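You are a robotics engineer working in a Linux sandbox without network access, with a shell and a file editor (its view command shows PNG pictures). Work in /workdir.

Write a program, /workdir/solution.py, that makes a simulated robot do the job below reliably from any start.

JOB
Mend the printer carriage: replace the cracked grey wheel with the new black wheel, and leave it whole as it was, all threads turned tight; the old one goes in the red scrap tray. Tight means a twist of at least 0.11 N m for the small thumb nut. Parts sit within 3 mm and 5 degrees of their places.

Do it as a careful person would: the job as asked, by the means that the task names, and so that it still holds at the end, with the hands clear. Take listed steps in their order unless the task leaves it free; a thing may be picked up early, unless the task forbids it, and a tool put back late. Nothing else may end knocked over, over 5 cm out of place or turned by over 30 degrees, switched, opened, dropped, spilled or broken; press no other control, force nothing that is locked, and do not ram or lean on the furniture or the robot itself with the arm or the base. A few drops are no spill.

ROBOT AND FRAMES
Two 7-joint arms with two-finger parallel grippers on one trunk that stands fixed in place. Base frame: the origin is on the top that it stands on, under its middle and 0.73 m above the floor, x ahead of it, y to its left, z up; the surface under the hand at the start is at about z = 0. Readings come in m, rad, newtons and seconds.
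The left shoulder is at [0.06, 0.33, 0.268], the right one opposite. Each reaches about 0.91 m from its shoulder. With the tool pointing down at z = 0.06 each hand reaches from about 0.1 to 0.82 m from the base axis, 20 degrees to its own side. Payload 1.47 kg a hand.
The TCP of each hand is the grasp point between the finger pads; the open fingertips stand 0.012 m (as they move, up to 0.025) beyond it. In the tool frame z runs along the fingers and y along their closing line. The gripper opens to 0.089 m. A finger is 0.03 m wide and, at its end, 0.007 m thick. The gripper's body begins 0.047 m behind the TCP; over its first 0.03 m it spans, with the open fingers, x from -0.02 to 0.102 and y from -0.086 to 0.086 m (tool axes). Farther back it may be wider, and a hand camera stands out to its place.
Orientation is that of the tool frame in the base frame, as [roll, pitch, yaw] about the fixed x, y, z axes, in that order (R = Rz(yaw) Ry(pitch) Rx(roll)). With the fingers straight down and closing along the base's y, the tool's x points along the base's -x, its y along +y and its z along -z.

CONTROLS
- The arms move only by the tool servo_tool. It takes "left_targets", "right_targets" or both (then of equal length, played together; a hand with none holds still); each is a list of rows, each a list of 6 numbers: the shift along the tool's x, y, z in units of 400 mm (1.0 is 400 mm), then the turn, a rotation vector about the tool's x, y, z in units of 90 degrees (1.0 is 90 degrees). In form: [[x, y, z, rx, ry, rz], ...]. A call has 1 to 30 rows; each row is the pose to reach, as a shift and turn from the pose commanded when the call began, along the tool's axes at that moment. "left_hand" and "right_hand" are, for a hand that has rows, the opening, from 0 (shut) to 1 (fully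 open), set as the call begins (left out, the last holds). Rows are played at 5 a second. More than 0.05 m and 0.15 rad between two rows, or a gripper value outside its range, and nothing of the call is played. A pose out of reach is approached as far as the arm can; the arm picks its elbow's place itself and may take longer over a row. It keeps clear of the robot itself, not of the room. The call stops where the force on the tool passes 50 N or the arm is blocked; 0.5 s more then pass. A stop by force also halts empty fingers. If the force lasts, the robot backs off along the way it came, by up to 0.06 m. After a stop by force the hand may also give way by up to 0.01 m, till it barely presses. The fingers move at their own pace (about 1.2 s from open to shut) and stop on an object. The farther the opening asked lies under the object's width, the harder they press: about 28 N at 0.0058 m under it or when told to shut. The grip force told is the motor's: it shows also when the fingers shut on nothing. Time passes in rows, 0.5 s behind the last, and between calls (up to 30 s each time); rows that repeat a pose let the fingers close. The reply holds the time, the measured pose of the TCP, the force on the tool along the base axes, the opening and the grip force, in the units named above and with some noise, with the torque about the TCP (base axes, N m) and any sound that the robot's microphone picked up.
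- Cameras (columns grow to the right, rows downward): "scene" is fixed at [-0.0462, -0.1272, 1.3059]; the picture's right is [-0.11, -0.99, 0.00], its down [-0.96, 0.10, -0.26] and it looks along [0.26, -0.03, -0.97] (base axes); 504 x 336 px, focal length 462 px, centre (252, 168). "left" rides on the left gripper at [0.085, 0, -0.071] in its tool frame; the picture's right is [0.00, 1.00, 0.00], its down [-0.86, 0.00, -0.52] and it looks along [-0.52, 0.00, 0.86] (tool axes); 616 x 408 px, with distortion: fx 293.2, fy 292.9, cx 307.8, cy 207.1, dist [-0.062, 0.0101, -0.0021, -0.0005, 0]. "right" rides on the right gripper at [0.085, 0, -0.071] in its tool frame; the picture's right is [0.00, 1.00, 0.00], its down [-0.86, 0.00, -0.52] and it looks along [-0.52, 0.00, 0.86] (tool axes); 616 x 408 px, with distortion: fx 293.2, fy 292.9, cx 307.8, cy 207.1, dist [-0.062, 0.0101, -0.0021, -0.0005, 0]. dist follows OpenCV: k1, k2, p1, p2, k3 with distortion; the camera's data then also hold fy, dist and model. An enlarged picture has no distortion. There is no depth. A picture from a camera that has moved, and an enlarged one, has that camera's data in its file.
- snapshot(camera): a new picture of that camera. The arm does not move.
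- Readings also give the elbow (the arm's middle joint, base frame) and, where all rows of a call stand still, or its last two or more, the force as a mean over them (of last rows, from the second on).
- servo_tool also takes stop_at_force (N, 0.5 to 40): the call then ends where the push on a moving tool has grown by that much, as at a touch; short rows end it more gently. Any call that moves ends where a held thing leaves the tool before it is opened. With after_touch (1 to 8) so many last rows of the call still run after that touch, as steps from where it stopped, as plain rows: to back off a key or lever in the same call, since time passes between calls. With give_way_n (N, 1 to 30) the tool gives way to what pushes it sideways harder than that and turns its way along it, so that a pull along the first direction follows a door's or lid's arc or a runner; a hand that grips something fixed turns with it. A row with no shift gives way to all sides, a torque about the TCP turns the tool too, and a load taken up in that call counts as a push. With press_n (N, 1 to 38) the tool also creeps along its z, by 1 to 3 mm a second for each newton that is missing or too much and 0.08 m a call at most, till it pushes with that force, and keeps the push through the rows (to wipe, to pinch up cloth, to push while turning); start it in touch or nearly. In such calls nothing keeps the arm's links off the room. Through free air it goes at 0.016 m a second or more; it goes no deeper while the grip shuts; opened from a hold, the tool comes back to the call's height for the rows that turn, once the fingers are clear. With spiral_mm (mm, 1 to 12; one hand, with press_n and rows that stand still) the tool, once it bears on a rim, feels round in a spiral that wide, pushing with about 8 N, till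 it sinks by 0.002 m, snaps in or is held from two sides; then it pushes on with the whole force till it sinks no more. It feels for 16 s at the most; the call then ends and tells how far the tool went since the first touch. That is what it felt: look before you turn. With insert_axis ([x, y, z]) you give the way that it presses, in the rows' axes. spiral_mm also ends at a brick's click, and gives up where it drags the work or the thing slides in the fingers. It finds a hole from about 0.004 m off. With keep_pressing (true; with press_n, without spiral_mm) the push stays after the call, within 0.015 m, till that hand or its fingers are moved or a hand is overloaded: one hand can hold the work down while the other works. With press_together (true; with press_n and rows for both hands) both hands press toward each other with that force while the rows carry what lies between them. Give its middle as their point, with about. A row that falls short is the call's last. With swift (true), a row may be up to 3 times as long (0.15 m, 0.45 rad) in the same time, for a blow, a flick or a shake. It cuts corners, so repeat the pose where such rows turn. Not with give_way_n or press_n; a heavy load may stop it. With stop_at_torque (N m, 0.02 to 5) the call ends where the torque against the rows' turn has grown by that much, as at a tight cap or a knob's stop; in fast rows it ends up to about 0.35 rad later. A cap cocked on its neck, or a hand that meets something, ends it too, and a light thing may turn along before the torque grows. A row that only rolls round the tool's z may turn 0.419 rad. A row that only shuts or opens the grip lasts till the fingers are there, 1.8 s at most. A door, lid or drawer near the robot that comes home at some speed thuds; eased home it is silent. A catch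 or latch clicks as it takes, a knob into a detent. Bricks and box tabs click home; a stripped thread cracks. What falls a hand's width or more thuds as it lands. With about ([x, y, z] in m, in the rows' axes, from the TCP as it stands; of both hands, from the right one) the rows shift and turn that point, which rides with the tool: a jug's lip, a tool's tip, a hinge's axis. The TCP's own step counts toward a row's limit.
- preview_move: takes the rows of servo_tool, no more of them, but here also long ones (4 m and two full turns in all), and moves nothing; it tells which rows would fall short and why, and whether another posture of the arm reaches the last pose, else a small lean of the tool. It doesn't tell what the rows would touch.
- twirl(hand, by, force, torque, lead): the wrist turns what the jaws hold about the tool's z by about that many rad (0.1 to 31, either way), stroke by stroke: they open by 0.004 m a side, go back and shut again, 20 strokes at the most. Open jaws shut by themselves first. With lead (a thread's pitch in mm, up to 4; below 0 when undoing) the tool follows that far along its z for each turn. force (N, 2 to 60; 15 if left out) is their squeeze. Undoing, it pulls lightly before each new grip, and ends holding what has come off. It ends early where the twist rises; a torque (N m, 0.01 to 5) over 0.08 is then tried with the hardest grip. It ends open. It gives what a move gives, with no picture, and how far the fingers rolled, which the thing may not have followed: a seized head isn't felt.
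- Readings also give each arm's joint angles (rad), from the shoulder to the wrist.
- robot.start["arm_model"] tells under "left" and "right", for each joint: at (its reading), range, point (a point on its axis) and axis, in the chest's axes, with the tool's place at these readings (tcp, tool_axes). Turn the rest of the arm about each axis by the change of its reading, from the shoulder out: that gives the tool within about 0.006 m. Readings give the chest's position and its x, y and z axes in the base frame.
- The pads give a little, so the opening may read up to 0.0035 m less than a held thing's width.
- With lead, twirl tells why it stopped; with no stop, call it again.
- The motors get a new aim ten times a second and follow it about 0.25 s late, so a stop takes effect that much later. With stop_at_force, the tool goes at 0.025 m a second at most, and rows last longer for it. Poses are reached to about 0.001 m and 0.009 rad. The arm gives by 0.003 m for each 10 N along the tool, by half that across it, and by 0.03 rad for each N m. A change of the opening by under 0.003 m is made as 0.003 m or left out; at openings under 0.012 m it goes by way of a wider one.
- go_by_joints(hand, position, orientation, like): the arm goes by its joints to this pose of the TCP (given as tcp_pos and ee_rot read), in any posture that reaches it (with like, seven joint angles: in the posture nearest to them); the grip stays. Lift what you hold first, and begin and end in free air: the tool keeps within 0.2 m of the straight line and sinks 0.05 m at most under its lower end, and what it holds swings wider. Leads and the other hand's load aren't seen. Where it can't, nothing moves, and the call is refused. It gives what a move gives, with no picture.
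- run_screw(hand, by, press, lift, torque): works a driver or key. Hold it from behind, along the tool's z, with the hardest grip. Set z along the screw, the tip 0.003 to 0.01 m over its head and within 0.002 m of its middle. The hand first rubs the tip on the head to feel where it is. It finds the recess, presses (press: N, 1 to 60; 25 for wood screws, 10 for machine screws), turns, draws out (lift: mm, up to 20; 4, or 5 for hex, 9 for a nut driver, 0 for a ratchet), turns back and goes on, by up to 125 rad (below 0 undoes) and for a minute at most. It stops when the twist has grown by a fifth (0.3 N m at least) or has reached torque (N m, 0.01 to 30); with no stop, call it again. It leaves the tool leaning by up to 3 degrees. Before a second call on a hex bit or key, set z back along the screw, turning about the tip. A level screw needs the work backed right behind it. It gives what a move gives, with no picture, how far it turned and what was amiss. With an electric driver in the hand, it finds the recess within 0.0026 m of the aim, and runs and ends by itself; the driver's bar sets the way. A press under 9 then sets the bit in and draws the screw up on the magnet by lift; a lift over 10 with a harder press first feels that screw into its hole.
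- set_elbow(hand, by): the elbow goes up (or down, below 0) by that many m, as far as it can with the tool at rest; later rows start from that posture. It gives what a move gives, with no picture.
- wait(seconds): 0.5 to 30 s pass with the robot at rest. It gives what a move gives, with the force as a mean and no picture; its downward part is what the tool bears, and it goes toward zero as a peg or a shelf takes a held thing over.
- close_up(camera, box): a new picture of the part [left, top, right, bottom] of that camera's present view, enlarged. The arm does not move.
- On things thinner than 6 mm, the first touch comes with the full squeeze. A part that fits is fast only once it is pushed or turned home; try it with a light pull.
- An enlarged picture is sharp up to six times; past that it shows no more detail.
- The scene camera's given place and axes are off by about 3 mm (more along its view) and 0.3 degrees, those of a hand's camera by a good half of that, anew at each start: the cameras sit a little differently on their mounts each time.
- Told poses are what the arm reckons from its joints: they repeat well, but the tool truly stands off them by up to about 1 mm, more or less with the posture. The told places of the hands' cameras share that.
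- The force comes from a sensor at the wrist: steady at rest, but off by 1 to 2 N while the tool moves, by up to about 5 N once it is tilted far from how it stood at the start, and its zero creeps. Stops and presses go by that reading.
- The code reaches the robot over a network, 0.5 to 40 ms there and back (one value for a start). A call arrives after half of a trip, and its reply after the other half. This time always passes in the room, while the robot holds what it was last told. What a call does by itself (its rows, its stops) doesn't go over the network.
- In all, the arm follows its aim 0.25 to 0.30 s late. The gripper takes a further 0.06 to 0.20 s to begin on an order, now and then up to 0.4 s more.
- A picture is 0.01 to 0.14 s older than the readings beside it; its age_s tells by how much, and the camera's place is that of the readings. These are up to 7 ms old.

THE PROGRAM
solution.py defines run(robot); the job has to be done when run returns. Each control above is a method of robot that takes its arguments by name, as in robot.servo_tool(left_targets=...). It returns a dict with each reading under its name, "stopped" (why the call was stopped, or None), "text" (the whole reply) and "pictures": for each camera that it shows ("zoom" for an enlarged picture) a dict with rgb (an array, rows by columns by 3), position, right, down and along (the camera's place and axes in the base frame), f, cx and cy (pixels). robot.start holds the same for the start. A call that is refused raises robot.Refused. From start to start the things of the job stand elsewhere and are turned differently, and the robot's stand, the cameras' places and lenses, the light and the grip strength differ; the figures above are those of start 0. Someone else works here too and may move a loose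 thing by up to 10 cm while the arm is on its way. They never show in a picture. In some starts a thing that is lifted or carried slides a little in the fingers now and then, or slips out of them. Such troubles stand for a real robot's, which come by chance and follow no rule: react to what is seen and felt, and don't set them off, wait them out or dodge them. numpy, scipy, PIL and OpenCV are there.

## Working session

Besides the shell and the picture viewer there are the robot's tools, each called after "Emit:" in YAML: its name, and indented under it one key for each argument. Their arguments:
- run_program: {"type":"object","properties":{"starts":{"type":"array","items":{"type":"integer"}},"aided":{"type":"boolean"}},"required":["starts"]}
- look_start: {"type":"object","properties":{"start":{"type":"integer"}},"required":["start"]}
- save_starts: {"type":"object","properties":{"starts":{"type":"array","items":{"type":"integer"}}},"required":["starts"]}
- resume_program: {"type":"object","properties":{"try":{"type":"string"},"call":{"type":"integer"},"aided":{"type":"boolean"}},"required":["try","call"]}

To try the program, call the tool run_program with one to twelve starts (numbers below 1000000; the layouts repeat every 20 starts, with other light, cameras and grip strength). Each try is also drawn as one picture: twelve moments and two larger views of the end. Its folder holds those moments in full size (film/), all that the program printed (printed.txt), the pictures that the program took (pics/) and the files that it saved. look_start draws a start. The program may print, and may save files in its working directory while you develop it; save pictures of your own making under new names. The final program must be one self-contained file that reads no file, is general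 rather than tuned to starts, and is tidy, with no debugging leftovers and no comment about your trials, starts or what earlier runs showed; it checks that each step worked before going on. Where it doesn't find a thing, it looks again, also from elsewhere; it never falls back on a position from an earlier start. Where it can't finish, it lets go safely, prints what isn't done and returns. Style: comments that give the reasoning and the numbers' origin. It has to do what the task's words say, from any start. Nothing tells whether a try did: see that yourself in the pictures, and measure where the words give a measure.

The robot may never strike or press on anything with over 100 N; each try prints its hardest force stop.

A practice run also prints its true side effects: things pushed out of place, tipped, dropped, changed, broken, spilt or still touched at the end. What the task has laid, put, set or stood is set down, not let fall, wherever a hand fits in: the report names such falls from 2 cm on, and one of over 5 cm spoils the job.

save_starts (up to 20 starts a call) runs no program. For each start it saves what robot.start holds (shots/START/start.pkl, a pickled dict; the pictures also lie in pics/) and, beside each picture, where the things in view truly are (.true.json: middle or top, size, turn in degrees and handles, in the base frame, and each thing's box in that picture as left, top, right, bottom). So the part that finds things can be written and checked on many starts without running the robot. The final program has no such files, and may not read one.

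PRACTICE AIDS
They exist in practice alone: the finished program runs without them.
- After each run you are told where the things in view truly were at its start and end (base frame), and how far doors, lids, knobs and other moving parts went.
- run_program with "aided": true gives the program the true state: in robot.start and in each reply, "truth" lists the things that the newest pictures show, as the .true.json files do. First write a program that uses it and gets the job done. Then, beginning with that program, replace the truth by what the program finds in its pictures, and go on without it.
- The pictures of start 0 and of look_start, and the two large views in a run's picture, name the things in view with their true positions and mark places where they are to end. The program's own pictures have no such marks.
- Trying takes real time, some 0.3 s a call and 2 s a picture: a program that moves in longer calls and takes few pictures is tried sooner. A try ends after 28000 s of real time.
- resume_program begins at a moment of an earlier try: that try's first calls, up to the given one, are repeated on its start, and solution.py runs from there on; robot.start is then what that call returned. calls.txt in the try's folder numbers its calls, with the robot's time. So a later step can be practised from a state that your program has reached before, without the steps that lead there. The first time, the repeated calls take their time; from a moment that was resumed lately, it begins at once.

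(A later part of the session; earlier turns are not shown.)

```bash
cd /workdir; cat src/g_arm.py
```

```text
# ----------------------------------------------------------------------------
# An arm with its hand and camera
# ----------------------------------------------------------------------------

ROLL_LIMIT = 2.8  # joint 7 ends at 3.05 rad, and the arm swings its elbow before it gets there
LEAST_GAP = 0.004
SQUEEZE = 0.006   # an opening this far under a thing's width gives the full 28 N
CARRY_Z = 0.145   # with the TCP this high, a held part passes 0.02 m over the nuts
HIGH_Z = 0.36     # and from here, a move by the joints that sinks 0.05 m still clears the leaflets
OPEN_MIDDLE = np.array([0.31, 0.0, 0.0])  # halfway between the robot and the leaflets, and between the arms


class Stuck(Exception):
    """A step can't be done as planned."""


class Cramped(Stuck):
    """A hand has no room for a move. Nothing was touched, but the same move would fail again."""


class Arm:
    def __init__(self, robot, name, readings):
        self.robot, self.name, self.readings = robot, name, readings  # both arms share the readings
        self.kinematics = Kinematics(robot.start, name)
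        self.side = 1 if name == "left" else -1
        self.rest_joints = self.kinematics.inverse(at((0.33, 0.49 * self.side), HIGH_Z), tool_frame(self.side * np.pi / 2))
        self.other = self.room = None
        self.load = self.grasp = None  # the thing it holds, and that thing's origin and axes in the tool frame
        self.span = 0.0                # how wide that thing is between the jaws
        self.barred = []               # tool poses that seemed clear, but to which there was no way
        self.mount_error, self.table_z, self.calibrated = np.zeros(6), 0.0, False
        self.lens = View(robot.start["pictures"][name], self.position, self.frame, ())
        self.aim = self.position, self.frame  # the commanded pose, which rows count from

    position = property(lambda self: np.array(self.readings[self.name + "_tcp_pos"], float))
    frame = property(lambda self: Rotation.from_euler("xyz", self.readings[self.name + "_ee_rot"]).as_matrix())
    joints = property(lambda self: np.array(self.readings[self.name + "_joint angles"], float))
    width = property(lambda self: float(self.readings[self.name + "_width"]))
    doubt = property(lambda self: 0.0 if self.calibrated else MOUNT_DOUBT)

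    def call(self, control, **arguments):
        try:
            reply = getattr(self.robot, control)(**arguments)
        except self.robot.Refused as refusal:
            raise Stuck(f"the robot refused a move: {refusal}") from None
        self.readings.update(reply)
        return reply

    def aimed(self, position, frame, stopped):
        """Keeps track of the commanded pose.

        The joints move in steps, which scatter the tool by 0.3 mm round its aim; making up for each reading would
        double that. So a reading only pulls the reckoned aim a little, unless it is far off or the call was stopped.
        """
        shift, turn = self.position - position, Rotation.from_matrix(self.frame @ frame.T).as_rotvec()
        share = 1.0 if stopped or np.linalg.norm(shift) > 0.0015 or np.linalg.norm(turn) > 0.02 else 0.3
        self.aim = position + share * shift, rot(share * turn) @ frame

    # ---- camera

    def view(self, picture, past_load):
        hiders = list(hand_shape(round(self.width, 3))[0][:6])
        if not past_load:  # of the hand, only the fingers come between the camera and its load, and they are 0.012 m thick
            hiders = [((-0.016, y, -0.03), (0.016, y + 0.012, 0.025)) for y in (self.width / 2, -self.width / 2 - 0.012)]
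        elif self.load:
            origin, axes = self.grasp
            for corners in (origin + self.load.corners() @ axes.T).reshape(-1, 8, 3):
                hiders.append((corners.min(0) - 0.002, corners.max(0) + 0.002))
        return View(picture, self.position, self.frame, hiders).mounted(self.mount_error)

    def snapshot(self):
        return self.view(self.call("snapshot", camera=self.name)["pictures"][self.name], True)

    def close_up(self, model, pose, margin, past_load=True):
        """An enlarged picture of where a model's outline should be, and `margin` m round it."""
        lens, local = self.lens, (placed(pose, model.outline[:, 0]) - self.position) @ self.frame
        points = lens.position + local @ lens.frame.T
        pixels, size = lens.project(points), np.array([lens.width, lens.height])
        pad = margin * lens.focal[0] / np.linalg.norm(points - lens.origin, axis=1).min()
        # Past six times the picture gets no sharper.
        half = size / 2 * np.clip(((np.ptp(pixels, axis=0) + 2 * pad) / size).max(), 1 / 6, 1)
        middle = np.clip((pixels.min(0) + pixels.max(0)) / 2, half, size - half)
        box = [int(round(edge)) for edge in (*(middle - half), *(middle + half))]
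        return self.view(self.call("close_up", camera=self.name, box=box)["pictures"]["zoom"], past_load)

    # ---- plain moves

    def rows(self, steps, width=None, **options):
        """Plays rows of (shift in m, turn in rad), in the tool's axes. Tells whether the call was stopped."""
        options[self.name + "_targets"] = (np.array(steps, float) / ([0.4] * 3 + [np.pi / 2] * 3)).tolist()
        if width is not None:
            options[self.name + "_hand"] = float(np.clip(width / FULL_OPEN, 0, 1))
        stopped, (position, frame) = bool(self.call("servo_tool", **options)["stopped"]), self.aim
        if np.any(steps):
            self.aimed(position + frame @ steps[-1][:3], frame @ rot(steps[-1][3:]), stopped)
        # A held thing keeps the jaws within 0.0035 m of its width; empty jaws go on to the opening asked.
        if self.load and self.width < self.span - 0.0045:
            thing, self.load = self.load, None
            thing.last_seen = self.position[:2]
            raise Stuck(f"the {thing.name} slipped out of the fingers")
        return stopped

    def grip(self, width):
        self.rows([np.zeros(6)], width)

    def bearing(self):
        """The upward force on the tool, as a mean at rest."""
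        self.rows([np.zeros(6)] * 3)
        return self.readings.get(self.name + "_mean force", self.readings[self.name + "_wrist_force"])[2]

    def follow(self, poses, width=None, **options):
        """Plays poses as rows, twenty to a call so that no call turns the tool by half a turn."""
        for first in range(0, len(poses), 20):
            position, frame = self.aim
            steps = [np.r_[(p - position) @ frame, Rotation.from_matrix(frame.T @ f).as_rotvec()]
                     for p, f in poses[first:first + 20]]
            if self.rows(steps, width, **options):
                return True
        return False

    def move(self, position, frame=None, width=None, step=0.03, **options):
        """A short straight move that has to go through."""
        frame = self.aim[1] if frame is None else frame
        if self.follow(line(*self.aim, position, frame, step), width, **options):
            raise Stuck(f"the {self.name} hand met something")

    def shift(self, by, **options):
        self.move(self.aim[0] + by, **options)

    def settle(self, position, frame, width=None, **options):
        """Goes to a pose, and again if it is off by more than the joints' steps account for."""
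        for _ in range(3):
            self.move(position, frame, width, **options)
            off, turn = np.linalg.norm(self.position - position), np.abs(self.frame - frame).max()
            if off < 0.0008 and turn < 0.009:
                return
        if off > 0.003 or turn > 0.05:  # to keep clear of itself, the robot stops short without calling it a stop
            self.barred.append((position, frame))
            raise Cramped(f"the {self.name} hand falls short of its aim")

    def feel_down(self, depth, force=4.0):
        """Goes down till it touches, and tells whether it did. At 6 mm a second, the late stop adds about 5 N."""
        here, frame = self.aim
        return self.follow(line(here, frame, here - depth * UP, frame, 0.0012), stop_at_force=force)

    def roll(self, angle, width=None, sink=0.0, lead=0.0, step=0.4, **options):
        """Sets the jaws, gives them 0.6 s, and rolls; the tool goes down by `sink` first, and then by `lead` a rad."""
        angles = np.linspace(0, angle, int(np.ceil(abs(angle) / step)) + 1)[1:]
        waiting = [np.zeros(6)] * (0 if width is None else 3) + [[0, 0, sink, 0, 0, 0]] * (sink != 0)
        return self.rows(waiting + [[0, 0, sink + lead * a, 0, 0, a] for a in angles], width, **options)

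    def twirl(self, by, force, torque):
        """Turns the nut between the jaws by one short stroke, with the hardest grip if it is stiff."""
        reply = self.call("twirl", hand=self.name, by=by, force=force, torque=torque, lead=float(np.copysign(1000 * PITCH, by)))
        self.aim = self.position, self.frame
        return reply["text"]

    def load_pose(self, grasp=None):
        origin, axes = grasp or self.grasp
        axes = self.frame @ axes
        lean = swing(UP, axes[:, 2])
        return np.r_[self.position + self.frame @ origin, lean[:2], yaw_of(rot(lean).T @ axes)]

    def carry(self, thing, pose):
        """Notes that the hand holds a thing, and how."""
        self.load, self.grasp = thing, grasp_of(pose, self.position, self.frame)
        thing.pose = thing.foot = None

    # ---- moves that are checked against the room

    def stance(self, joints=None, width=None):
        return Stance(self.kinematics, self.joints if joints is None else joints, self.width if width is None else width)

    def gap(self, joints, other, width=None, skip=()):
        stance = self.stance(joints, width)
        return min(self.room.gap(stance, skip), stance.gap_to_arm(other))

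    def clear_poses(self, poses, width, skip=(), rise=0.045):
        """The tool poses that are clear, also up to `rise` farther back, with the other arm at rest; roomy and near ones first."""
        found, other = [], self.other.stance(self.other.rest_joints)
        for position, frame in poses:
            if any(np.linalg.norm(position - p) < 0.02 and frame[:, 2] @ f[:, 2] > np.cos(0.12) for p, f in self.barred):
                continue
            joints, gap = None, 0.02
            for back in np.linspace(0, rise, int(np.ceil(rise / 0.045)) + 1):
                joints = self.kinematics.inverse(position - back * frame[:, 2], frame, joints)
                gap = -1 if joints is None or abs(joints[6]) > ROLL_LIMIT else min(gap, self.gap(joints, other, width, skip))
                if gap < LEAST_GAP:
                    break
            else:
                found.append((gap - 0.001 * abs(joints[6] - self.joints[6]) - 0.0005 * abs(joints[6]), (position, frame)))
        return [pose for _, pose in sorted(found, key=lambda item: -item[0])]

    def path_gap(self, poses, joints, other, width, skip=()):
        least = np.inf
        for position, frame in poses:
            ahead = self.kinematics.inverse(position, frame, joints)
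            if ahead is None or abs(ahead[6] - joints[6]) > 1.0 or abs(ahead[6]) > max(3.0, abs(joints[6]) + 0.02):
                return -1.0
            joints, least = ahead, min(least, self.gap(ahead, other, width, skip))
            if least < 0:
                break
        return least

    def way_to(self, position, frame, width, skip):
        """Up, across and down: at the lowest level that keeps 0.012 m clear, else the clearest way, else None."""
        (here, facing), other, best = self.aim, self.other.stance(), (0.001, None)
        goal = self.kinematics.inverse(position, frame, self.joints)
        if goal is None or self.gap(goal, other, width, skip) < 0.001:
            return None
        # A way that begins or ends in a tight spot can't be asked to be any clearer than that.
        enough = min(0.012, *(self.gap(joints, other, width, skip) - 0.001 for joints in (self.joints, goal)))
        far = np.linalg.norm((position - here)[:2]) > 0.02
        low = max(here[2], position[2], CARRY_Z if far else 0.0)
        levels = [low] + [z for z in (0.2, 0.26, 0.34) if z > low + 0.01]
        # A detour leads round the mast and the arm's own column; a slant leads out from under a shoulder.
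        kinds = (False, 0.0), (True, 0.0), (False, 0.04), (False, 0.09)
        for (detour, slant), level, long_way in itertools.product(kinds, levels, (False, True)):
            top, to_top = (at(end + slant * toward_middle(end), level) for end in (here, position))
            stops = [(here, facing), (top, facing), (to_top, frame), (position, frame)]
            if detour:
                stops.insert(2, (at((OPEN_MIDDLE[0], (here[1] + position[1]) / 2), level), facing))
            legs = [line(*a, *b, 0.035, long_way and b[1] is not a[1]) for a, b in zip(stops, stops[1:])
                    if np.linalg.norm(a[0] - b[0]) > 0.002 or a[1] is not b[1]]
            gap = self.path_gap(sum(legs, []), self.joints, other, width, skip)
            if gap > best[0]:
                best = (gap, legs)
                if gap >= enough:
                    break
        return best[1]

    def travel(self, goals, width=None, skip=()):
        """Goes to the first of the tool poses that has a clear way. Tells whether there was one."""
        width = None if self.load else width
        for position, frame in goals:
            if self.position[2] > 0.3 and np.linalg.norm((position - self.position)[:2]) > 0.15:
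                # Over long ways the servo lets the elbow stray, so come in by the joints.
                over = self.kinematics.inverse(at(position, HIGH_Z), frame)
                self.jump([] if over is None else [[over]])
            legs = self.way_to(position, frame, max(self.width, width or 0), skip)
            if legs is None:
                continue
            for leg in legs:
                careful = {"stop_at_force": 8} if leg[-1][0][2] < 0.12 else {}
                if self.follow(leg, width, **careful):
                    raise Stuck(f"the {self.name} hand met something on its way")
            return True
        return False

    def hover(self, xy, z, yaws=ALL_ROUND):
        """Goes where its camera looks down on a place: right over it if there is room, else beside it or higher."""
        def goals():
            for level, beside in itertools.product((z, (z + HIGH_Z) / 2, HIGH_Z), (0.0, 0.08, -0.05)):
                poses = [(at(xy, level) - beside * frame[:, 0], frame) for frame in map(tool_frame, yaws)]
                yield from self.clear_poses(poses, FULL_OPEN, rise=0.0)[:2]

        return self.travel(goals(), FULL_OPEN)

    def jump(self, ways):
        """Goes by the joints along the clearest of the ways (lists of joint angles). Tells whether it got there."""
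        other = self.other.stance()

        def clearance(way):
            return min(self.gap(a + (b - a) * k, other) for a, b in zip([self.joints, *way], way)
                       for k in np.linspace(0, 1, int(np.abs(b - a).max() / 0.08) + 2)[1:])

        gaps = [min(clearance(way), 0.03) for way in ways]
        if max(gaps, default=0) < 0.002:
            return False
        for joints in ways[int(np.argmax(gaps))]:
            position, frame = self.kinematics.forward(joints)[:2]
            try:
                stopped = self.call("go_by_joints", hand=self.name, position=position.tolist(), like=joints.tolist(),
                                    orientation=Rotation.from_matrix(frame).as_euler("xyz").tolist())["stopped"]
            except Stuck:  # close to the other arm, the robot's own planner may find no way
                return False
            self.aimed(position, frame, stopped)
            if stopped:
                raise Stuck(f"the {self.name} arm met something on its way")
        return True

    def stops_above(self, joints):
        """Lists of postures that may lie between a low posture and the rest posture."""
        position, frame = self.kinematics.forward(joints)[:2]
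        lifted = [self.kinematics.inverse(at(position, z) - back * frame[:, 2], frame, joints)
                  for z in (0.2, 0.33) for back in (0.0, 0.06) if z > position[2]]
        lifted = [[j] for j in lifted if j is not None and abs(j[6] - joints[6]) < 1.0]
        middle = self.kinematics.inverse(at((0.33, 0.2 * self.side), HIGH_Z + 0.05), tool_frame(self.side * np.pi / 2))
        return lifted + [[]] + [stops + [middle] for stops in lifted + [[]]]

    def rest(self):
        """Goes to its own side, high up: by the joints, if need be after a first leg by rows. Tells whether it is there."""
        def jump():
            return self.jump([stops + [self.rest_joints] for stops in self.stops_above(self.joints)])

        if np.abs(self.joints - self.rest_joints).max() < 0.15 or jump():
            return True
        here, frame = self.aim
        aside = [at(here + k * (self.kinematics.forward(self.rest_joints)[0] - here), z) for k in (0.6, 0.3, 0) for z in (0.29, 0.22)]
        return any(self.travel([(position, frame)]) and jump() for position in aside)


def toward_middle(position):
    """The level direction to the open middle; it fades within 0.1 m of there."""
    way = OPEN_MIDDLE - at(position, 0)
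    return way / max(np.linalg.norm(way), 0.1)


def swing(a, b):
    """The shortest turn from one direction to another."""
    axis = np.cross(a, b)
    return axis * np.arctan2(np.linalg.norm(axis), a @ b) / max(np.linalg.norm(axis), 1e-9)


def line(position, frame, to_position, to_frame, step, long_way=False):
    """Poses along a straight move, `step` m and 0.13 rad apart at most; `long_way` rolls the other way round."""
    lean = swing(frame[:, 2], to_frame[:, 2])
    roll = yaw_of((rot(lean) @ frame).T @ to_frame)
    if long_way:
        roll -= np.copysign(2 * np.pi, roll)
    count = max(np.linalg.norm(to_position - position) / step, np.hypot(np.linalg.norm(lean), roll) / 0.13, 1)
    return [(position + (to_position - position) * k, rot(lean * k) @ frame @ rot_z(roll * k))
            for k in np.linspace(0, 1, int(np.ceil(count)) + 1)[1:]]
```

```bash
cd /workdir; python dev/lg.py 031 46 86 120 -v -j 2>&1 | cut -c1-190 | grep -v 'fit ' | tail -42; cat src/h_plan.py
```

```text
109 # se l hand=1.0 n=1 P 330.3,490.4,359.5 90 F -0.5,0.2,-0.2 T -0.01 w 0.0887  |J -0.54,-0.55,0.00,2.17,0.00,1.52,1.03
109 !! the right arm can't get out of the way
109 > let_go 
109 > loosen 
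109 > hold  0.0700
109 !! the right hand can't get at the carriage
109 > let_go 
109 > survey 
109 !! the right arm can't get out of the way
109 > let_go 
109 > loosen 
109 > hold  0.0700
109 !! the right hand can't get at the carriage
109 > let_go 
109 > make_room 
109 > carry_to  . .
109 > shift  right ([-0.006   0.      0.0555], <yaw 90 z [ 0.  0. -1.]>) <9>
109 !! the right hand can't get at the carriage
109 > let_go 
109 > shift  left ([-0.006   0.      0.0555], <yaw 90 z [ 0.  0. -1.]>) <9>
109 !! the right arm can't get out of the way
109 > let_go 
109 > survey 
109 !! the right arm can't get out of the way
109 > let_go 
109 > loosen 
109 > hold  0.0700
109 !! the right hand can't get at the carriage
109 > let_go 
109 > make_room 
109 > carry_to  . .
109 > shift  right ([-0.006   0.      0.0555], <yaw 90 z [ 0.  0. -1.]>) <9>
109 !! the right hand can't get at the carriage
109 > let_go 
109 > shift  left ([-0.006   0.      0.0555], <yaw 90 z [ 0.  0. -1.]>) <9>
109 !! the right arm can't get out of the way
109 > let_go 
109 > loosen 
109 > hold  0.0700
109 !! the right hand can't get at the carriage
109 > let_go 
109 > let_go 

# ----------------------------------------------------------------------------
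# Who holds, who turns, and from where
# ----------------------------------------------------------------------------

GRIP_RISE = TIP_ABOVE + tip_length(2 * NUT_RADIUS)  # the TCP over the underside of a nut that it holds
NUT_OPEN = 0.032
ROLLS = np.linspace(-ROLL_LIMIT, ROLL_LIMIT, 39)
WRENCH_ROLL = 0.6  # a nut goes from snug to tight in 0.2 rad, so three times that is room enough
SWING = 0.07       # running a nut swings the carriage about it, which takes the studs this far from its first middle


def rolled_stances(kinematics, place, seed=None):
    """The arm gripping a nut over a place, at each of the ROLLS of its last joint, in the order of tightening."""
    joints = kinematics.inverse(at(place, NUT_SEAT + GRIP_RISE), tool_frame(0), seed)
    if joints is None:
        return []
    return [Stance(kinematics, np.r_[joints[:6], kinematics.roll_sense * roll], NUT_OPEN) for roll in ROLLS]


def free_stroke(gaps):
    """The first and the last of the ROLLS in the longest stretch that keeps 0.01 m clear."""
    labels, count = ndimage.label(np.array(gaps) > 0.01)
    if not count:
        return 0, 0
    return tuple(np.flatnonzero(labels == np.argmax(np.bincount(labels)[1:]) + 1)[[0, -1]])


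def room_to_swing(arm, carriage, pose, swing):
    """Whether an arm has long strokes all round a pose, `swing` m from the carriage's middle."""
    middle, other = placed(pose, at(DECK_MIDDLE, 0)), arm.other.stance(arm.other.rest_joints)
    for angle in ALL_ROUND[::4]:
        stances = rolled_stances(arm.kinematics, middle + swing * rot_z(angle)[:, 0])
        first, last = free_stroke([min(arm.room.gap(stance, [carriage]), stance.gap_to_arm(other)) for stance in stances])
        if ROLLS[last] - ROLLS[first] < 2.5:
            return False
    return True


def hold_pose(pose, side, slope):
    """Where a hand pinches the deck's edges from one of its four sides, sloping down toward it, camera below.

    That way all of the hand stays behind its fingertips, and the other hand gets at every nut.
    """
    inward = rot_z(side * np.pi / 2)[:2, 0]
    depth, width = abs(inward) @ DECK_HALF, 2 * abs(inward[::-1]) @ DECK_HALF
    # The pads' upper corners overlap the deck by 0.012 m, at its height.
    ahead = tip_length(width) * np.cos(slope) + 0.015 * np.sin(slope)
    below = tip_length(width) * np.sin(slope) - 0.015 * np.cos(slope)
    position = placed(pose, at(DECK_MIDDLE - inward * (depth - 0.012 + ahead), DECK_Z + 0.001 + below))
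    return position, tool_frame(pose[5] + side * np.pi / 2 + np.pi, slope - np.pi / 2), width


def backed_off(position, frame):
    return position - 0.035 * frame[:, 2] + 0.02 * UP


def holding_stances(arm, carriage, pose):
    """(side, slope, stance, joints before it, clearance) for the postures in which an arm can hold the carriage."""
    room, kinematics = arm.room, arm.kinematics
    for side, slope in itertools.product(range(4), np.radians([42, 48])):
        position, frame, _ = hold_pose(pose, side, slope)
        if room.gap_to(position + hand_shape(FULL_OPEN)[1] @ frame.T, [carriage]).min() < LEAST_GAP:
            continue
        tried = []
        for swivel, flip in itertools.product((0.0, -0.8, 0.8), (0.0, -2.0, 2.0)):
            seed = kinematics.upright(position - 0.25 * frame[:, 2]) + [-swivel, 0, swivel, 0, flip, 0, 0]
            joints = kinematics.inverse(position, frame, seed)
            if joints is None or any(np.abs(joints - known).max() < 0.25 for known in tried):
                continue
            tried.append(joints)
            before = kinematics.inverse(backed_off(position, frame), frame, joints)
            # With joint 6 near 0, joints 5 and 7 line up, and small moves would swing the wrist about.
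            if before is None or np.abs([joints[[4, 6]], before[[4, 6]]]).max() > ROLL_LIMIT or joints[5] < 0.25:
                continue
            stance = Stance(kinematics, joints, FULL_OPEN)
            gap = min(room.gap(stance, [carriage]), room.gap(Stance(kinematics, before, FULL_OPEN), [carriage]))
            if gap >= LEAST_GAP:
                yield side, slope, stance, before, gap


def plan_holds(worker, carriage, pose, swing=0.0):
    """The ways for one arm to wrench each nut of the carriage at this pose while the other arm holds it.

    A roomy one has clearance to spare, and lets the carriage swing that far.
    """
    holds = list(holding_stances(worker.other, carriage, pose))
    over = [rolled_stances(worker.kinematics, placed(pose, at(xy, 0))) for xy in STUDS] if holds else [[]]
    if not all(over):
        return []
    alone = [[worker.room.gap(stance, [carriage]) for stance in row] for row in over]
    stroke = min(np.diff(ROLLS[list(free_stroke(row))])[0] for row in alone)
    swings = room_to_swing(worker, carriage, pose, swing)
    window, plans = int(round(WRENCH_ROLL / (ROLLS[1] - ROLLS[0]))) + 1, []
    for side, slope, held, before, gap in holds if stroke > 1.5 else []:
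        yaws = []
        # The links are only roughly known, and the arms pick their elbows' places, so keep the two well apart.
        links = min((cdist(row[0].centres, held.centres) - row[0].radii[:, None] - held.radii).min() for row in over)
        for row, free in zip(over, alone):
            if min(gap, links - 0.015) < LEAST_GAP:
                break
            # The turning hand's camera has to point away from the holding hand.
            gaps = [min(g, s.gap_to_arm(held)) if s.frame[:, 0] @ held.frame[:, 2] > 0 else -1 for s, g in zip(row, free)]
            worst = ndimage.minimum_filter1d(np.array(gaps, float), window, mode="constant", cval=-1)
            best = np.argmax(np.minimum(worst, 0.03) - 0.0005 * np.abs(ROLLS))
            gap = min(gap, worst[best])
            yaws.append(yaw_of(row[best].frame) - pose[5])
        if len(yaws) == 3 and gap >= LEAST_GAP:
            merit = min(gap, 0.01) + 0.001 * stroke + 0.03 * min(links, 0.1)
            roomy = swings and gap > 0.006 and links > 0.028 and stroke > 2.5
            plans.append(SimpleNamespace(worker=worker, side=side, slope=slope, before=before, yaws=yaws,
                                         gap=gap, merit=merit, roomy=bool(roomy)))
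    return plans


def nearby_poses(pose, step, turn_step):
    """Other poses for the carriage, up to four steps away and three round; the least change first.

    A step of 0.05 m toward the open middle of the bench counts half.
    """
    middle, poses = placed(pose, at(DECK_MIDDLE, 0)), []
    for i, j, k in itertools.product(range(-4, 5), range(-4, 5), range(-3, 4)):
        place, yaw = middle + step * np.array([i, j, 0]), pose[5] + k * turn_step
        change = np.hypot(i, j) + 0.7 * abs(k) + 10 * np.linalg.norm(at(place, 0) - OPEN_MIDDLE)
        poses.append((change, upright_pose(place - rot_z(yaw) @ at(DECK_MIDDLE, 0), pose[2], yaw)))
    return [pose for _, pose in sorted(poses, key=lambda item: item[0])][1:]
```

```bash
cd /workdir; cat src/i_bench.py
```

```text
# ----------------------------------------------------------------------------
# The bench: what is where, and how a hand gets to it
# ----------------------------------------------------------------------------

SEEN = 0.5  # share of an outline that has to lie on edges; shadows and glare take some of it


def disc_shapes(radius, height, outlines, barrels):
    """The boxes and the outline of a nut or a wheel, for the ways that it can lie."""
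    return {"upright": ([((-radius, -radius, 0), (radius, radius, height))], Model(outlines)),
            "on its side": ([((-radius, -height / 2, 0), (radius, height / 2, 2 * radius))], SideModel(barrels))}


def wheel_shapes():
    return disc_shapes(WHEEL_RADIUS, WHEEL_HEIGHT, wheel_outlines(), [(WHEEL_RADIUS, -0.003, 0.003)])


def nut_shapes():
    half, shoulder = NUT_HEIGHT / 2, NUT_HEIGHT - BOSS_HEIGHT
    shapes = disc_shapes(NUT_RADIUS, NUT_HEIGHT, nut_outlines(),
                         [(NUT_RADIUS, -half, shoulder - half), (BOSS_RADIUS, shoulder - half, half)])
    underside = [circle((0, 0), z, radius) for z, radius in ((shoulder, 0.0107), (NUT_HEIGHT, 0.0071), (NUT_HEIGHT, 0.00365))]
    return {**shapes, "upside down": (shapes["upright"][0], Model(underside))}


def plate_shapes():
    blocks = [((-0.0085, -0.0085, 0), (0.0085, 0.0345, PLATE_HEIGHT)), ((-0.037, 0.0345, 0), (0.037, 0.0515, PLATE_HEIGHT))]
    bosses = [circle(xy, PLATE_HEIGHT, radius) for xy in STUDS for radius in (0.004, 0.0057)]
    return {"upright": (blocks, Model(plate_outlines())),
            "upside down": (blocks, Model([polygon(PLATE_OUTLINE, PLATE_HEIGHT - BOSS_HEIGHT), *bosses]))}


def tray_blocks():
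    (x, y), z, wall = TRAY_HALF, TRAY_HEIGHT, 0.003
    return [((-x, -y, 0), (x, y, 0)), ((-x, -y, 0), (wall - x, y, z)), ((x - wall, -y, 0), (x, y, z)),
            ((-x, -y, 0), (x, wall - y, z)), ((-x, y - wall, 0), (x, y, z))]


class Bench:
    def __init__(self, robot):
        readings = dict(robot.start)
        left, right = self.arms = [Arm(robot, name, readings) for name in ("left", "right")]
        left.other, right.other, self.arm = right, left, right  # self.arm is the one at work
        self.feet = np.array([arm.kinematics.foot for arm in self.arms])
        # The carriage is pinched by its deck, between the nozzle and the two wheels that stand flush with its edges.
        body, nozzle = ((-0.040, -0.012, 0), (0.040, 0.055, 0.096)), ((-0.016, -0.040, 0), (0.016, -0.012, 0.050))
        self.carriage = Thing("carriage", "carriage", {"upright": ([body, nozzle], None)},
                              2 * DECK_HALF[0], (0, 0.006, DECK_Z - 0.004))
        self.tray = Thing("scrap tray", "tray", {"upright": (tray_blocks(), None)})
        # The plate is pinched by the T's stem, with the fingers just short of its bar.
        self.plate = Thing("back plate", "plate", plate_shapes(), PLATE_WIDTH, (0, 0.016, TIP_ABOVE), PLATE_SEAT)
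        self.nuts = [Thing(f"thumb nut {stud + 1}", "nut", nut_shapes(), 2 * NUT_RADIUS, seat=NUT_SEAT, stud=stud)
                     for stud in range(3)]
        self.old, self.new = (Thing(kind, kind, wheel_shapes(), 2 * WHEEL_RADIUS, seat=WHEEL_SEAT)
                              for kind in ("grey wheel", "black wheel"))
        for part in (self.old, self.plate, *self.nuts):
            part.foot = part.seat
        self.things = [self.carriage, self.tray, self.new, self.old, self.plate, *self.nuts]
        self.boards, self.bare, self.surveys = [], np.zeros(MAP_SHAPE[:2], bool), 0
        self.set_room(np.zeros(MAP_SHAPE[:2]))

    def set_room(self, heights):
        self.room = self.arms[0].room = self.arms[1].room = Room(heights, self.things)

    def employ(self, arm):
        """Makes an arm the one at work, with the other one out of its way."""
        if not arm.other.rest() and not (arm.rest() and arm.other.rest()):
            raise Stuck(f"the {arm.other.name} arm can't get out of the way")
        self.arm = arm

    def missing(self):
        return [thing for thing in self.things
                if thing.pose is None and thing.foot is None and not any(arm.load is thing for arm in self.arms)]

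    def on_stud(self, part, foot=None):
        """A part's pose on the carriage."""
        pose = self.carriage.pose
        return np.r_[placed(pose, at(STUDS[part.stud], part.foot if foot is None else foot)), pose[3:]]

    # ---- seeing

    def carriage_models(self):
        """Its outline with the parts that are on it; then also with the missing ones, which may have fallen back on."""
        for fallen in [[]] + [[part] for part in self.missing() if part.seat and part.last_seen is not None]:
            feet = {part: part.seat if part in fallen else part.foot for part in self.things}
            wheels = [stud != self.old.stud or bool(feet[self.old] or feet[self.new]) for stud in range(3)]
            yield carriage_model(wheels, bool(feet[self.plate]), [feet[nut] for nut in self.nuts])

    def see(self, thing, guess):
        """Looks for a thing up to 0.012 m from a pose, and sets or clears its pose. Returns the picture."""
        arm, thing.pose, thing.last_seen = self.arm, None, guess[:2]
        if thing is self.tray:  # it has no sharp edges, and there is room to spare in it
            view = arm.snapshot()
            thing.pose = next((pose for score, pose in likely_places("tray", [view], self.boards)
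                               if score > 0.35 and same_place(pose, guess, 0.04, np.inf)), None)
            return view
        models = [thing.model]
        if thing is self.carriage:
            models, guess = list(self.carriage_models()), upright_pose(guess, arm.table_z, guess[5])
        view, turn = arm.close_up(models[0], guess, 0.016), 0.0 if thing.round else 0.3
        fits = [(*fit_level(view, model, guess, turn, arm.doubt), model) for model in models]
        pose, support, thing.model = max(fits, key=lambda item: item[1])
        if support > SEEN:
            thing.pose = pose
        return view

    def see_on_stud(self, part):
        """Looks whether a part is on its stud, and how high. The carriage has to be in view."""
        arm, foot = self.arm, part.seat
        part.lay("upright")
        # Under the TCP the camera sees it at 30 degrees, so a part that sits high seems to lie off its stud.
        arm.travel([(at(self.on_stud(part, 0), arm.position[2]), arm.aim[1])])
        view = arm.close_up(part.model, self.on_stud(part, foot), 0.012)
        for reach in (0.004, 0.001):
            pose, support = fit(view, part.model, self.on_stud(part, foot), (0.002, 0.002, 0, 0, 0, 0), reach)
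            sight, off = placed(pose, part.model.middle) - view.origin, (self.on_stud(part, foot) - pose)[:2]
            share = off @ sight[:2] / (sight[:2] @ sight[:2])
            foot += share * sight[2]
        there = support > SEEN and np.linalg.norm(off - share * sight[:2]) < 0.0015 and foot > part.seat - 0.003
        part.foot = foot if there else None

    def see_in_hand(self):
        """Finds how the load sits in the fingers now: it can only have slid along the pads and turned between them."""
        arm, part = self.arm, self.arm.load
        guess, (origin, axes) = arm.load_pose(), arm.grasp
        view, pinch = arm.close_up(part.model, guess, 0.008, past_load=False), origin + axes @ part.pinch
        free, fits = (0.003, 0.003, 0.001, 0.05, 0.05, 0.0 if part.round else 0.02), []
        for drop, lean in itertools.product((0.0, 0.003, 0.006, -0.003), (0.0, 0.07, -0.07, 0.15, -0.15, 0.3, -0.3)):
            turn = rot([0, lean, 0])
            trial = arm.load_pose((pinch + turn @ (origin - pinch) + [0, 0, drop], turn @ axes))
            pose, support = fit(view, part.model, trial, free, 0.004)
            fits.append((support - 15 * np.linalg.norm((pose - guess)[:3]), support, pose))  # in doubt, it has stayed put
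            if support > 0.8:
                break
        _, support, pose = max(fits, key=lambda item: item[0])
        if support > SEEN:
            arm.carry(part, pose)
        return support > SEEN

    # ---- finding

    def hover(self, xy, z, yaws=ALL_ROUND):
        """Brings a camera over a place: that of the arm at work if it gets there."""
        for arm in (self.arm, self.arm.other):
            self.employ(arm)
            if arm.hover(xy, z, yaws):
                return True
        return False

    def inspect(self, thing, pose):
        """Looks from above whether a thing is at a place, and which way up."""
        thing.pose, thing.last_seen = None, pose[:2]
        if not self.hover(pose, 0.2):
            return
        if len(thing.shapes) == 1:
            self.see(thing, pose)
            return
        view, fits = self.arm.close_up(thing.shapes["upright"][1], pose, 0.016), []
        for lying in sorted(thing.shapes, reverse=True):  # the side comes last: it takes long, and is seldom needed
            thing.lay(lying)
            turn, yaws = 0.0 if thing.round else 0.3, [pose[5]]
            if lying == "on its side":
                yaws = ALL_ROUND[::2] if max(fits)[0] < 0.8 else []
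            for yaw in yaws:
                found, support = fit_level(view, thing.model, np.r_[pose[:5], yaw], turn, self.arm.doubt)
                fits.append((support - 0.1 * (lying == "on its side"), lying, tuple(found)))  # of many tries, one fits by chance
        support, lying, found = max(fits)
        thing.lay(lying)
        thing.pose = np.array(found) if support > SEEN else None

    def try_places(self, thing, views):
        """Takes a close look at the likeliest places of a thing in some pictures, till it is found."""
        kind = "open carriage" if thing is self.carriage and self.plate.foot is None else thing.kind
        others = [other for other in self.things if other.pose is not None and other is not self.tray]
        places = [pose for _, pose in likely_places(kind, views, self.boards)
                  if not on_robot(pose[None, :2], self.feet, 0.07)[0]
                  and all(other.gap_to(at(pose, 0.005)[None])[0] > 0 for other in others)]
        for pose in places[:6]:
            if self.tray.pose is not None and self.tray.gap_to(pose[None, :3])[0] < 0.001:
                pose[2] = TRAY_FLOOR
            self.inspect(thing, pose)
            if thing.pose is not None:
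                return
        thing.last_seen = places[0][:2] if places else None

    def survey(self):
        """Each hand takes a row of pictures over its half of the bench; each survey takes another row."""
        x, sweeps = (0.33, 0.40, 0.27)[self.surveys % 3], []
        self.surveys += 1
        for arm in self.arms:
            self.employ(arm)
            if not arm.rest():
                raise Stuck(f"the {arm.name} arm can't get to its side of the bench")
            sweeps.append([])
            for y in np.linspace(0.49, 0.04, 8):
                arm.move(at((x, y * arm.side), HIGH_Z), tool_frame(arm.side * np.pi / 2), step=0.04)
                sweeps[-1].append(arm.snapshot())
        views, points = sweeps[0] + sweeps[1], raised_points(sweeps, self.feet)
        self.boards = leaning_boards(points)
        self.bare |= bare_table(views, self.boards, self.feet, self.things)
        self.set_room(height_map(self.bare, points, self.boards))
        nearer = []
        for thing in self.missing():
            self.try_places(thing, views)
            nearer.append(self.arm.snapshot())  # from nearer, a soft shadow no longer looks like an edge
        self.bare |= bare_table(nearer or views, self.boards, self.feet, self.things)
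        self.set_room(height_map(self.bare, points, self.boards))

    def find(self, thing):
        """Finds a thing that has been moved or dropped: on its stud, round where it last was, then anywhere."""
        arm = self.arm
        if thing in self.missing() and thing.seat and thing.last_seen is not None:
            self.look_at_carriage()
            if np.linalg.norm(self.on_stud(thing, 0)[:2] - thing.last_seen) < 0.03:
                self.see_on_stud(thing)
        if thing in self.missing() and thing.last_seen is not None:
            near, views = thing.last_seen, []
            for quarter in range(3):  # from three sides, since the fingers and the carriage hide some of the table
                yaws = yaw_of(self.arm.frame) + (np.radians([100, -100, 60, -60]) if quarter else ALL_ROUND)
                if self.hover(near, 0.3, yaws):
                    views.append(self.arm.snapshot())
            if views:
                self.try_places(thing, views)
        for _ in range(2):
            if thing in self.missing():
                self.survey()
        self.employ(arm)
        if thing in self.missing():
            raise Stuck(f"the {thing.name} is nowhere to be seen")

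    # ---- getting there

    def vantages(self, thing, position, frame):
        """Tool poses for the last look at a thing, before the tool goes to this pose."""
        if thing in (self.carriage, self.tray):  # big things have to lie clear of the fingers in the picture
            middle = placed(thing.pose, at(DECK_MIDDLE * (thing is self.carriage), 0))
            return [(middle - frame @ [beside, 0, back], frame) for back in (0.17, 0.21) for beside in (0.03, 0.0)]
        # A hand that leans toward its camera sees at too flat an angle, so it looks before it leans.
        upright = [(at(position, z), tool_frame(yaw_of(frame))) for z in (0.1, 0.16, 0.22) if frame[2, 0] < -0.2]
        return upright + [(position - 0.06 * frame[:, 2], frame)]

    def approach(self, thing, poses, width):
        """Looks at a thing from near the first of poses() that has a clear way; returns that tool pose, corrected.

        If the thing isn't where it was, it is found again, and the poses are worked out anew.
        """
        lying = thing.lying
        for _ in range(4):
            if thing.pose is None:
                self.find(thing)
            if thing.lying != lying:
                raise Stuck(f"the {thing.name} now lies {thing.lying}")
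            arm, planned = self.arm, thing.pose
            for position, frame in poses():
                if arm.travel(self.vantages(thing, position, frame), width):
                    break
            else:
                raise Cramped(f"the {arm.name} hand can't get at the {thing.name}")
            self.see(thing, planned)
            if thing is self.tray and thing.pose is not None:
                thing.pose[5] = planned[5] + wrap(2 * (thing.pose[5] - planned[5])) / 2  # its two ends are alike
            if thing.pose is not None and same_place(thing.pose, planned, 0.006, 0.12):
                return tool_pose(thing.pose, grasp_of(planned, position, frame))
        raise Stuck(f"the {thing.name} doesn't stay where it is seen")

    def look_at_carriage(self):
        def poses():
            middle = placed(self.carriage.pose, at(DECK_MIDDLE, 0.17))
            return self.arm.clear_poses([(middle, tool_frame(yaw)) for yaw in ALL_ROUND], self.arm.width, rise=0.0)

        self.approach(self.carriage, poses, self.arm.width)

    def come_down(self, position, frame, thing, back=0.04):
        """To a pose at a thing: by a checked way to `back` behind it, and then along the fingers, gently."""
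        arm, behind = self.arm, position - back * frame[:, 2]
        if not arm.travel([(behind, frame)], skip=[thing]):
            arm.barred.append((position, frame))
            raise Cramped(f"the {arm.name} hand has no clear way down to the {thing.name}")
        arm.move(position - min(back, 0.004) * frame[:, 2], frame, stop_at_force=8)
        arm.settle(position, frame, stop_at_force=8)

    def calibrate(self):
        """Finds how the working arm's camera sits on its mount, from looks at the carriage at four rolls."""
        arm, carriage = self.arm, self.carriage
        if arm.calibrated:
            return
        self.look_at_carriage()
        middle, first = placed(carriage.pose, at(DECK_MIDDLE, 0)), carriage.pose
        stances = rolled_stances(arm.kinematics, middle, arm.joints)
        views, poses = [], []
        # Two of the looks are from higher up and steeper, which tells a shift of the camera from a turn.
        for index, z, beside in ((3, 0.21, 0.07), (3, 0.15, 0), (13, 0.15, 0), (25, 0.15, 0), (35, 0.15, 0), (35, 0.21, 0.07)):
            frames = [stances[k].frame for k in (index, index + 3 * np.sign(19 - index))] if stances else []
            if arm.travel([(at(middle, z + up) - beside * f[:, 0], f) for up in (0, 0.05) for f in frames], FULL_OPEN):
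                views.append(self.see(carriage, carriage.pose))
                if carriage.pose is None or not same_place(carriage.pose, first, 0.01, 0.04):
                    raise Stuck("the carriage was moved")
                poses.append(carriage.pose)
        if len(views) < 3:
            raise Cramped(f"the {arm.name} hand has no room to look at the carriage from all sides")
        arm.mount_error, pose = calibrate(views, carriage.model, poses)
        arm.table_z, arm.calibrated = pose[2], True
        self.see(carriage, pose)
```

```bash
cd /workdir; python dev/lg.py 031 46 89 108 -v -j 2>&1 | cut -c1-190 | grep -v 'fit ' | tail -32; grep -n '^10[6-9] ' runs/031_start46/log.txt | cut -c1-160 | head -50; cat src/b_geom.py | sed -n 40,129p
```

```text
89 # go l  P 368.4,-137.0,330.3 161 F 0.2,0.3,-0.3 T -0.01 w 0.0887  |J 0.55,0.33,0.55,1.37,-0.17,1.48,-2.38
90 # go l  P 330.4,490.3,359.5 90 F -0.4,0.2,-0.2 T -0.01 w 0.0887  |J -0.54,-0.55,0.01,2.17,0.00,1.52,1.03
91 # go r  P 238.2,-93.8,199.9 162 F 0.0,0.5,-0.1 T -0.06 w 0.0887  |J 0.23,-1.35,1.26,2.78,0.45,1.00,-1.99
92 > calibrate 
93 # se r hand=0.997 n=7 P 329.0,-128.7,200.3 150 F 0.1,0.0,0.0 T 0.0 w 0.0887  |J -0.24,-0.61,0.79,2.51,0.47,1.14,-2.38
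94 # se r hand=0.997 n=1 P 327.7,-129.0,169.1 150 F -0.2,-0.4,-0.1 T 0.0 w 0.0887  |J -0.25,-0.58,0.85,2.57,0.49,1.04,-2.38
96 # se r hand=1.0 n=2 P 328.2,-128.3,210.7 150 F 0.3,0.3,0.0 T 0.0 w 0.0887  |J -0.23,-0.63,0.76,2.50,0.46,1.17,-2.38
97 # se r hand=1.0 n=2 P 365.4,-148.8,209.7 152 F 0.1,-0.1,0.1 T 0.01 w 0.0887  |J -0.31,-0.52,0.76,2.44,0.39,1.12,-2.46
99 # se r hand=1.0 n=3 P 302.2,-115.5,209.7 152 F 0.1,0.2,0.1 T 0.01 w 0.0887  |J -0.17,-0.70,0.78,2.52,0.50,1.20,-2.38
100 # se r hand=1.0 n=2 P 303.1,-115.2,150.1 152 F -0.4,-0.3,-0.1 T 0.0 w 0.0887  |J -0.19,-0.61,0.89,2.63,0.56,1.00,-2.38
102 # se r hand=1.0 n=12 P 303.5,-115.5,149.9 67 F -0.1,0.0,0.0 T 0.01 w 0.0887  |J -0.45,-0.84,1.09,2.60,0.80,1.17,-1.10
104 # se r hand=1.0 n=14 P 303.4,-115.0,150.2 -34 F 0.2,-0.1,-0.1 T 0.0 w 0.0887  |J -0.64,-1.19,1.17,2.57,1.04,1.46,0.47
105 calib [ 0.28  0.76  1.75 -0.7  -1.24 -5.2 ] [ 0.2827 -0.107   0.0002  0.0042 -0.0039 -1.8701]
107 # se l hand=1.0 n=1 P 330.3,490.4,359.5 90 F -0.5,0.1,-0.2 T -0.01 w 0.0887  |J -0.54,-0.55,0.00,2.17,0.00,1.52,1.03
107 > calibrate 
108 # se l hand=1.0 n=1 P 330.3,490.4,359.5 90 F -0.5,0.1,-0.2 T -0.01 w 0.0887  |J -0.54,-0.55,0.00,2.17,0.00,1.52,1.03
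108 > calibrate 
242:106 131 211|     @ clos r he 293,-111,44/-107 wh 120,-191,5/-140 wh 332,-93,59/-107 wh 315,-147,59/-107 pl 303,-114,70/-107 nu 282,-107,84/-107 nu 332,-93,8
243:106 131 211|     fit 282.3,-107.3,0.2 -107.0 d -0.4,-0.3,0.0,0.0,0.0,2.3 s 0.87
244:107 132 212|   # se l hand=1.0 n=1 P 330.3,490.4,359.5 90 F -0.5,0.1,-0.2 T -0.01 w 0.0887  |J -0.54,-0.55,0.00,2.17,0.00,1.52,1.03
245:107 132 212|   ~ jump right <10>
246:107 132 213|    ~ False
247:107 132 213|   ~ travel right <1>
248:107 132 213|    ~ False
249:107 132 213|   ~ travel right <1>
250:107 132 213|    ~ False
251:107 132 213|   ~ travel right <1>
252:107 132 213|    ~ False
253:107 132 213|   ~ travel right <1>
254:107 132 213|    ~ False
255:107 132 213|   ~ travel right <1>
256:107 132 213|    ~ False
257:107 132 213|   ~ travel right <1>
258:107 132 213|    ~ False
259:107 132 213|   > calibrate 
260:108 134 214|   # se l hand=1.0 n=1 P 330.3,490.4,359.5 90 F -0.5,0.1,-0.2 T -0.01 w 0.0887  |J -0.54,-0.55,0.00,2.17,0.00,1.52,1.03
261:108 134 214|   ~ jump right <10>
262:108 134 215|    ~ False
263:108 134 215|   ~ travel right <1>
264:108 134 215|    ~ False
265:108 134 215|   ~ travel right <1>
266:108 134 215|    ~ False
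267:108 134 215|   ~ travel right <1>
268:108 134 215|    ~ False
269:108 134 215|   ~ travel right <1>
270:108 134 215|    ~ False
271:108 134 215|   ~ travel right <1>
272:108 134 215|    ~ False
273:108 134 215|   ~ travel right <1>
274:108 134 215|    ~ False
275:108 134 215|   > calibrate 
276:109 136 216|   # se l hand=1.0 n=1 P 330.3,490.4,359.5 90 F -0.5,0.2,-0.2 T -0.01 w 0.0887  |J -0.54,-0.55,0.00,2.17,0.00,1.52,1.03
277:109 136 216|   ~ jump right <10>
278:109 136 217|    ~ False
279:109 136 217|   ~ travel right <1>
280:109 136 217|    ~ False
281:109 136 217|   ~ travel right <1>
282:109 136 217|    ~ False
283:109 136 217|   ~ travel right <1>
284:109 136 217|    ~ False
285:109 136 217|   ~ travel right <1>
286:109 136 217|    ~ False
287:109 136 217|   ~ travel right <1>
288:109 136 217|    ~ False
289:109 136 217|   ~ travel right <1>
290:109 136 217|    ~ False
291:109 136 217|   ~ jump right <10>
    """A hand camera's picture, with the camera's place, the tool's pose, and the tool-frame boxes in the way."""

    def __init__(self, picture, position, frame, hiders):
        self.rgb = np.asarray(picture["rgb"])
        self.height, self.width = self.rgb.shape[:2]
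        self.position, self.frame, self.hiders = position, frame, hiders
        self.origin = self.told_origin = np.array(picture["position"], float)
        self.axes = self.told_axes = np.array([picture["right"], picture["down"], picture["along"]], float)
        self.focal = np.array([picture["f"], picture.get("fy", picture["f"])], float)
        self.centre = np.array([picture["cx"], picture["cy"]], float)
        self.dist = np.array(picture.get("dist", np.zeros(5)), float)

    def mounted(self, error):
        """Puts the camera where it truly sits: `error` is its shift and turn from the told place, in tool axes."""
        self.origin = self.told_origin + self.frame @ error[:3]
        self.axes = self.told_axes @ rot(self.frame @ error[3:]).T
        return self

    def project(self, points):
        """Pixels of points in the base frame; far outside the picture for those that the lens can't see."""
        local = (np.asarray(points, float) - self.origin) @ self.axes.T
        depth = np.maximum(local[..., 2], 1e-4)
        x, y = local[..., 0] / depth, local[..., 1] / depth
        k1, k2, p1, p2, k3 = self.dist
        r2 = np.minimum(x * x + y * y, 3.0)  # the lens model holds only inside the picture
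        gain = 1 + r2 * (k1 + r2 * (k2 + r2 * k3))
        u = x * gain + 2 * p1 * x * y + p2 * (r2 + 2 * x * x)
        v = y * gain + p1 * (r2 + 2 * y * y) + 2 * p2 * x * y
        pixels = np.stack([u, v], -1) * self.focal + self.centre
        return np.where((r2 < 3.0)[..., None], pixels, -1e4)

    def rays(self, pixels):
        matrix = np.array([[self.focal[0], 0, self.centre[0]], [0, self.focal[1], self.centre[1]], [0, 0, 1.0]])
        flat = cv2.undistortPoints(np.array(pixels, float).reshape(-1, 1, 2), matrix, self.dist)[:, 0]
        rays = np.c_[flat, np.ones(len(flat))] @ self.axes
        return rays / np.linalg.norm(rays, axis=1)[:, None]

    def inside(self, pixels, margin=1):
        return ((pixels[..., 0] >= margin) & (pixels[..., 0] <= self.width - 1 - margin)
                & (pixels[..., 1] >= margin) & (pixels[..., 1] <= self.height - 1 - margin))


class Kinematics:
    """One arm, from robot.start["arm_model"]."""

    def __init__(self, start, name):
        model, chest = start["arm_model"][name], np.array(start["chest position"])
        self.zero = np.array(model["at"])
        self.limits = np.array(model["range"])
        self.points = np.array(model["point"]) + chest
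        self.axes = np.array(model["axis"]) / np.linalg.norm(model["axis"], axis=1)[:, None]
        self.tcp = np.array(model["tcp"]) + chest
        self.frame = np.array(model["tool_axes"]).T
        self.foot = self.points[0, :2]
        self.sense = np.sign(self.axes[0, 2])  # the left arm's joints 1, 3, 5 and 7 count the other way round
        self.roll_sense = np.sign(self.axes[6] @ self.frame[:, 2])

    def forward(self, joints):
        """TCP, tool frame, and a point and the axis of each joint."""
        turns = rot(self.axes * (np.asarray(joints) - self.zero)[:, None])
        frame, shift, points, axes = np.eye(3), np.zeros(3), [], []
        for turn, point, axis in zip(turns, self.points, self.axes):
            points.append(frame @ point + shift)
            axes.append(frame @ axis)
            shift = shift + frame @ (point - turn @ point)
            frame = frame @ turn
        return frame @ self.tcp + shift, frame @ self.frame, np.array(points), np.array(axes)

    def upright(self, position):
        """A first guess with the elbow up and the arm's plane through the position."""
        reach = position[:2] - self.foot
        return np.array([self.sense * np.arctan2(reach[1], reach[0]), -0.1, 0.0, 2.0, 0.0, 1.3, 0.0])

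    def inverse(self, position, frame, seed=None):
        """Joints near the seed that reach the pose, or None. Joint 7 only rolls the tool, so it is set last."""
        joints = np.array(self.upright(position) if seed is None else seed, float)
        low, high = self.limits.T + [[0.06], [-0.06]]
        for _ in range(40):
            tcp, now, points, axes = self.forward(joints)
            lever = 0.3  # m that weigh as much as 1 rad
            error = np.r_[position - tcp, lever * np.cross(now[:, 2], frame[:, 2])]
            if np.abs(error).max() < 2e-4 and now[:, 2] @ frame[:, 2] > 0:
                roll = np.arctan2(np.cross(now[:, 0], frame[:, 0]) @ axes[6], now[:, 0] @ frame[:, 0])
                joints[6] = wrap(joints[6] + roll)
                return joints
            across = axes - np.outer(axes @ now[:, 2], now[:, 2])
            jacobian = np.vstack([np.cross(axes, tcp - points).T, lever * across.T])[:, :6]
            step = jacobian.T @ np.linalg.solve(jacobian @ jacobian.T + 1e-4 * np.eye(6), error)
            joints[:6] = np.clip(joints[:6] + step / max(1.0, np.abs(step).max() / 0.4), low[:6], high[:6])
        return None
```

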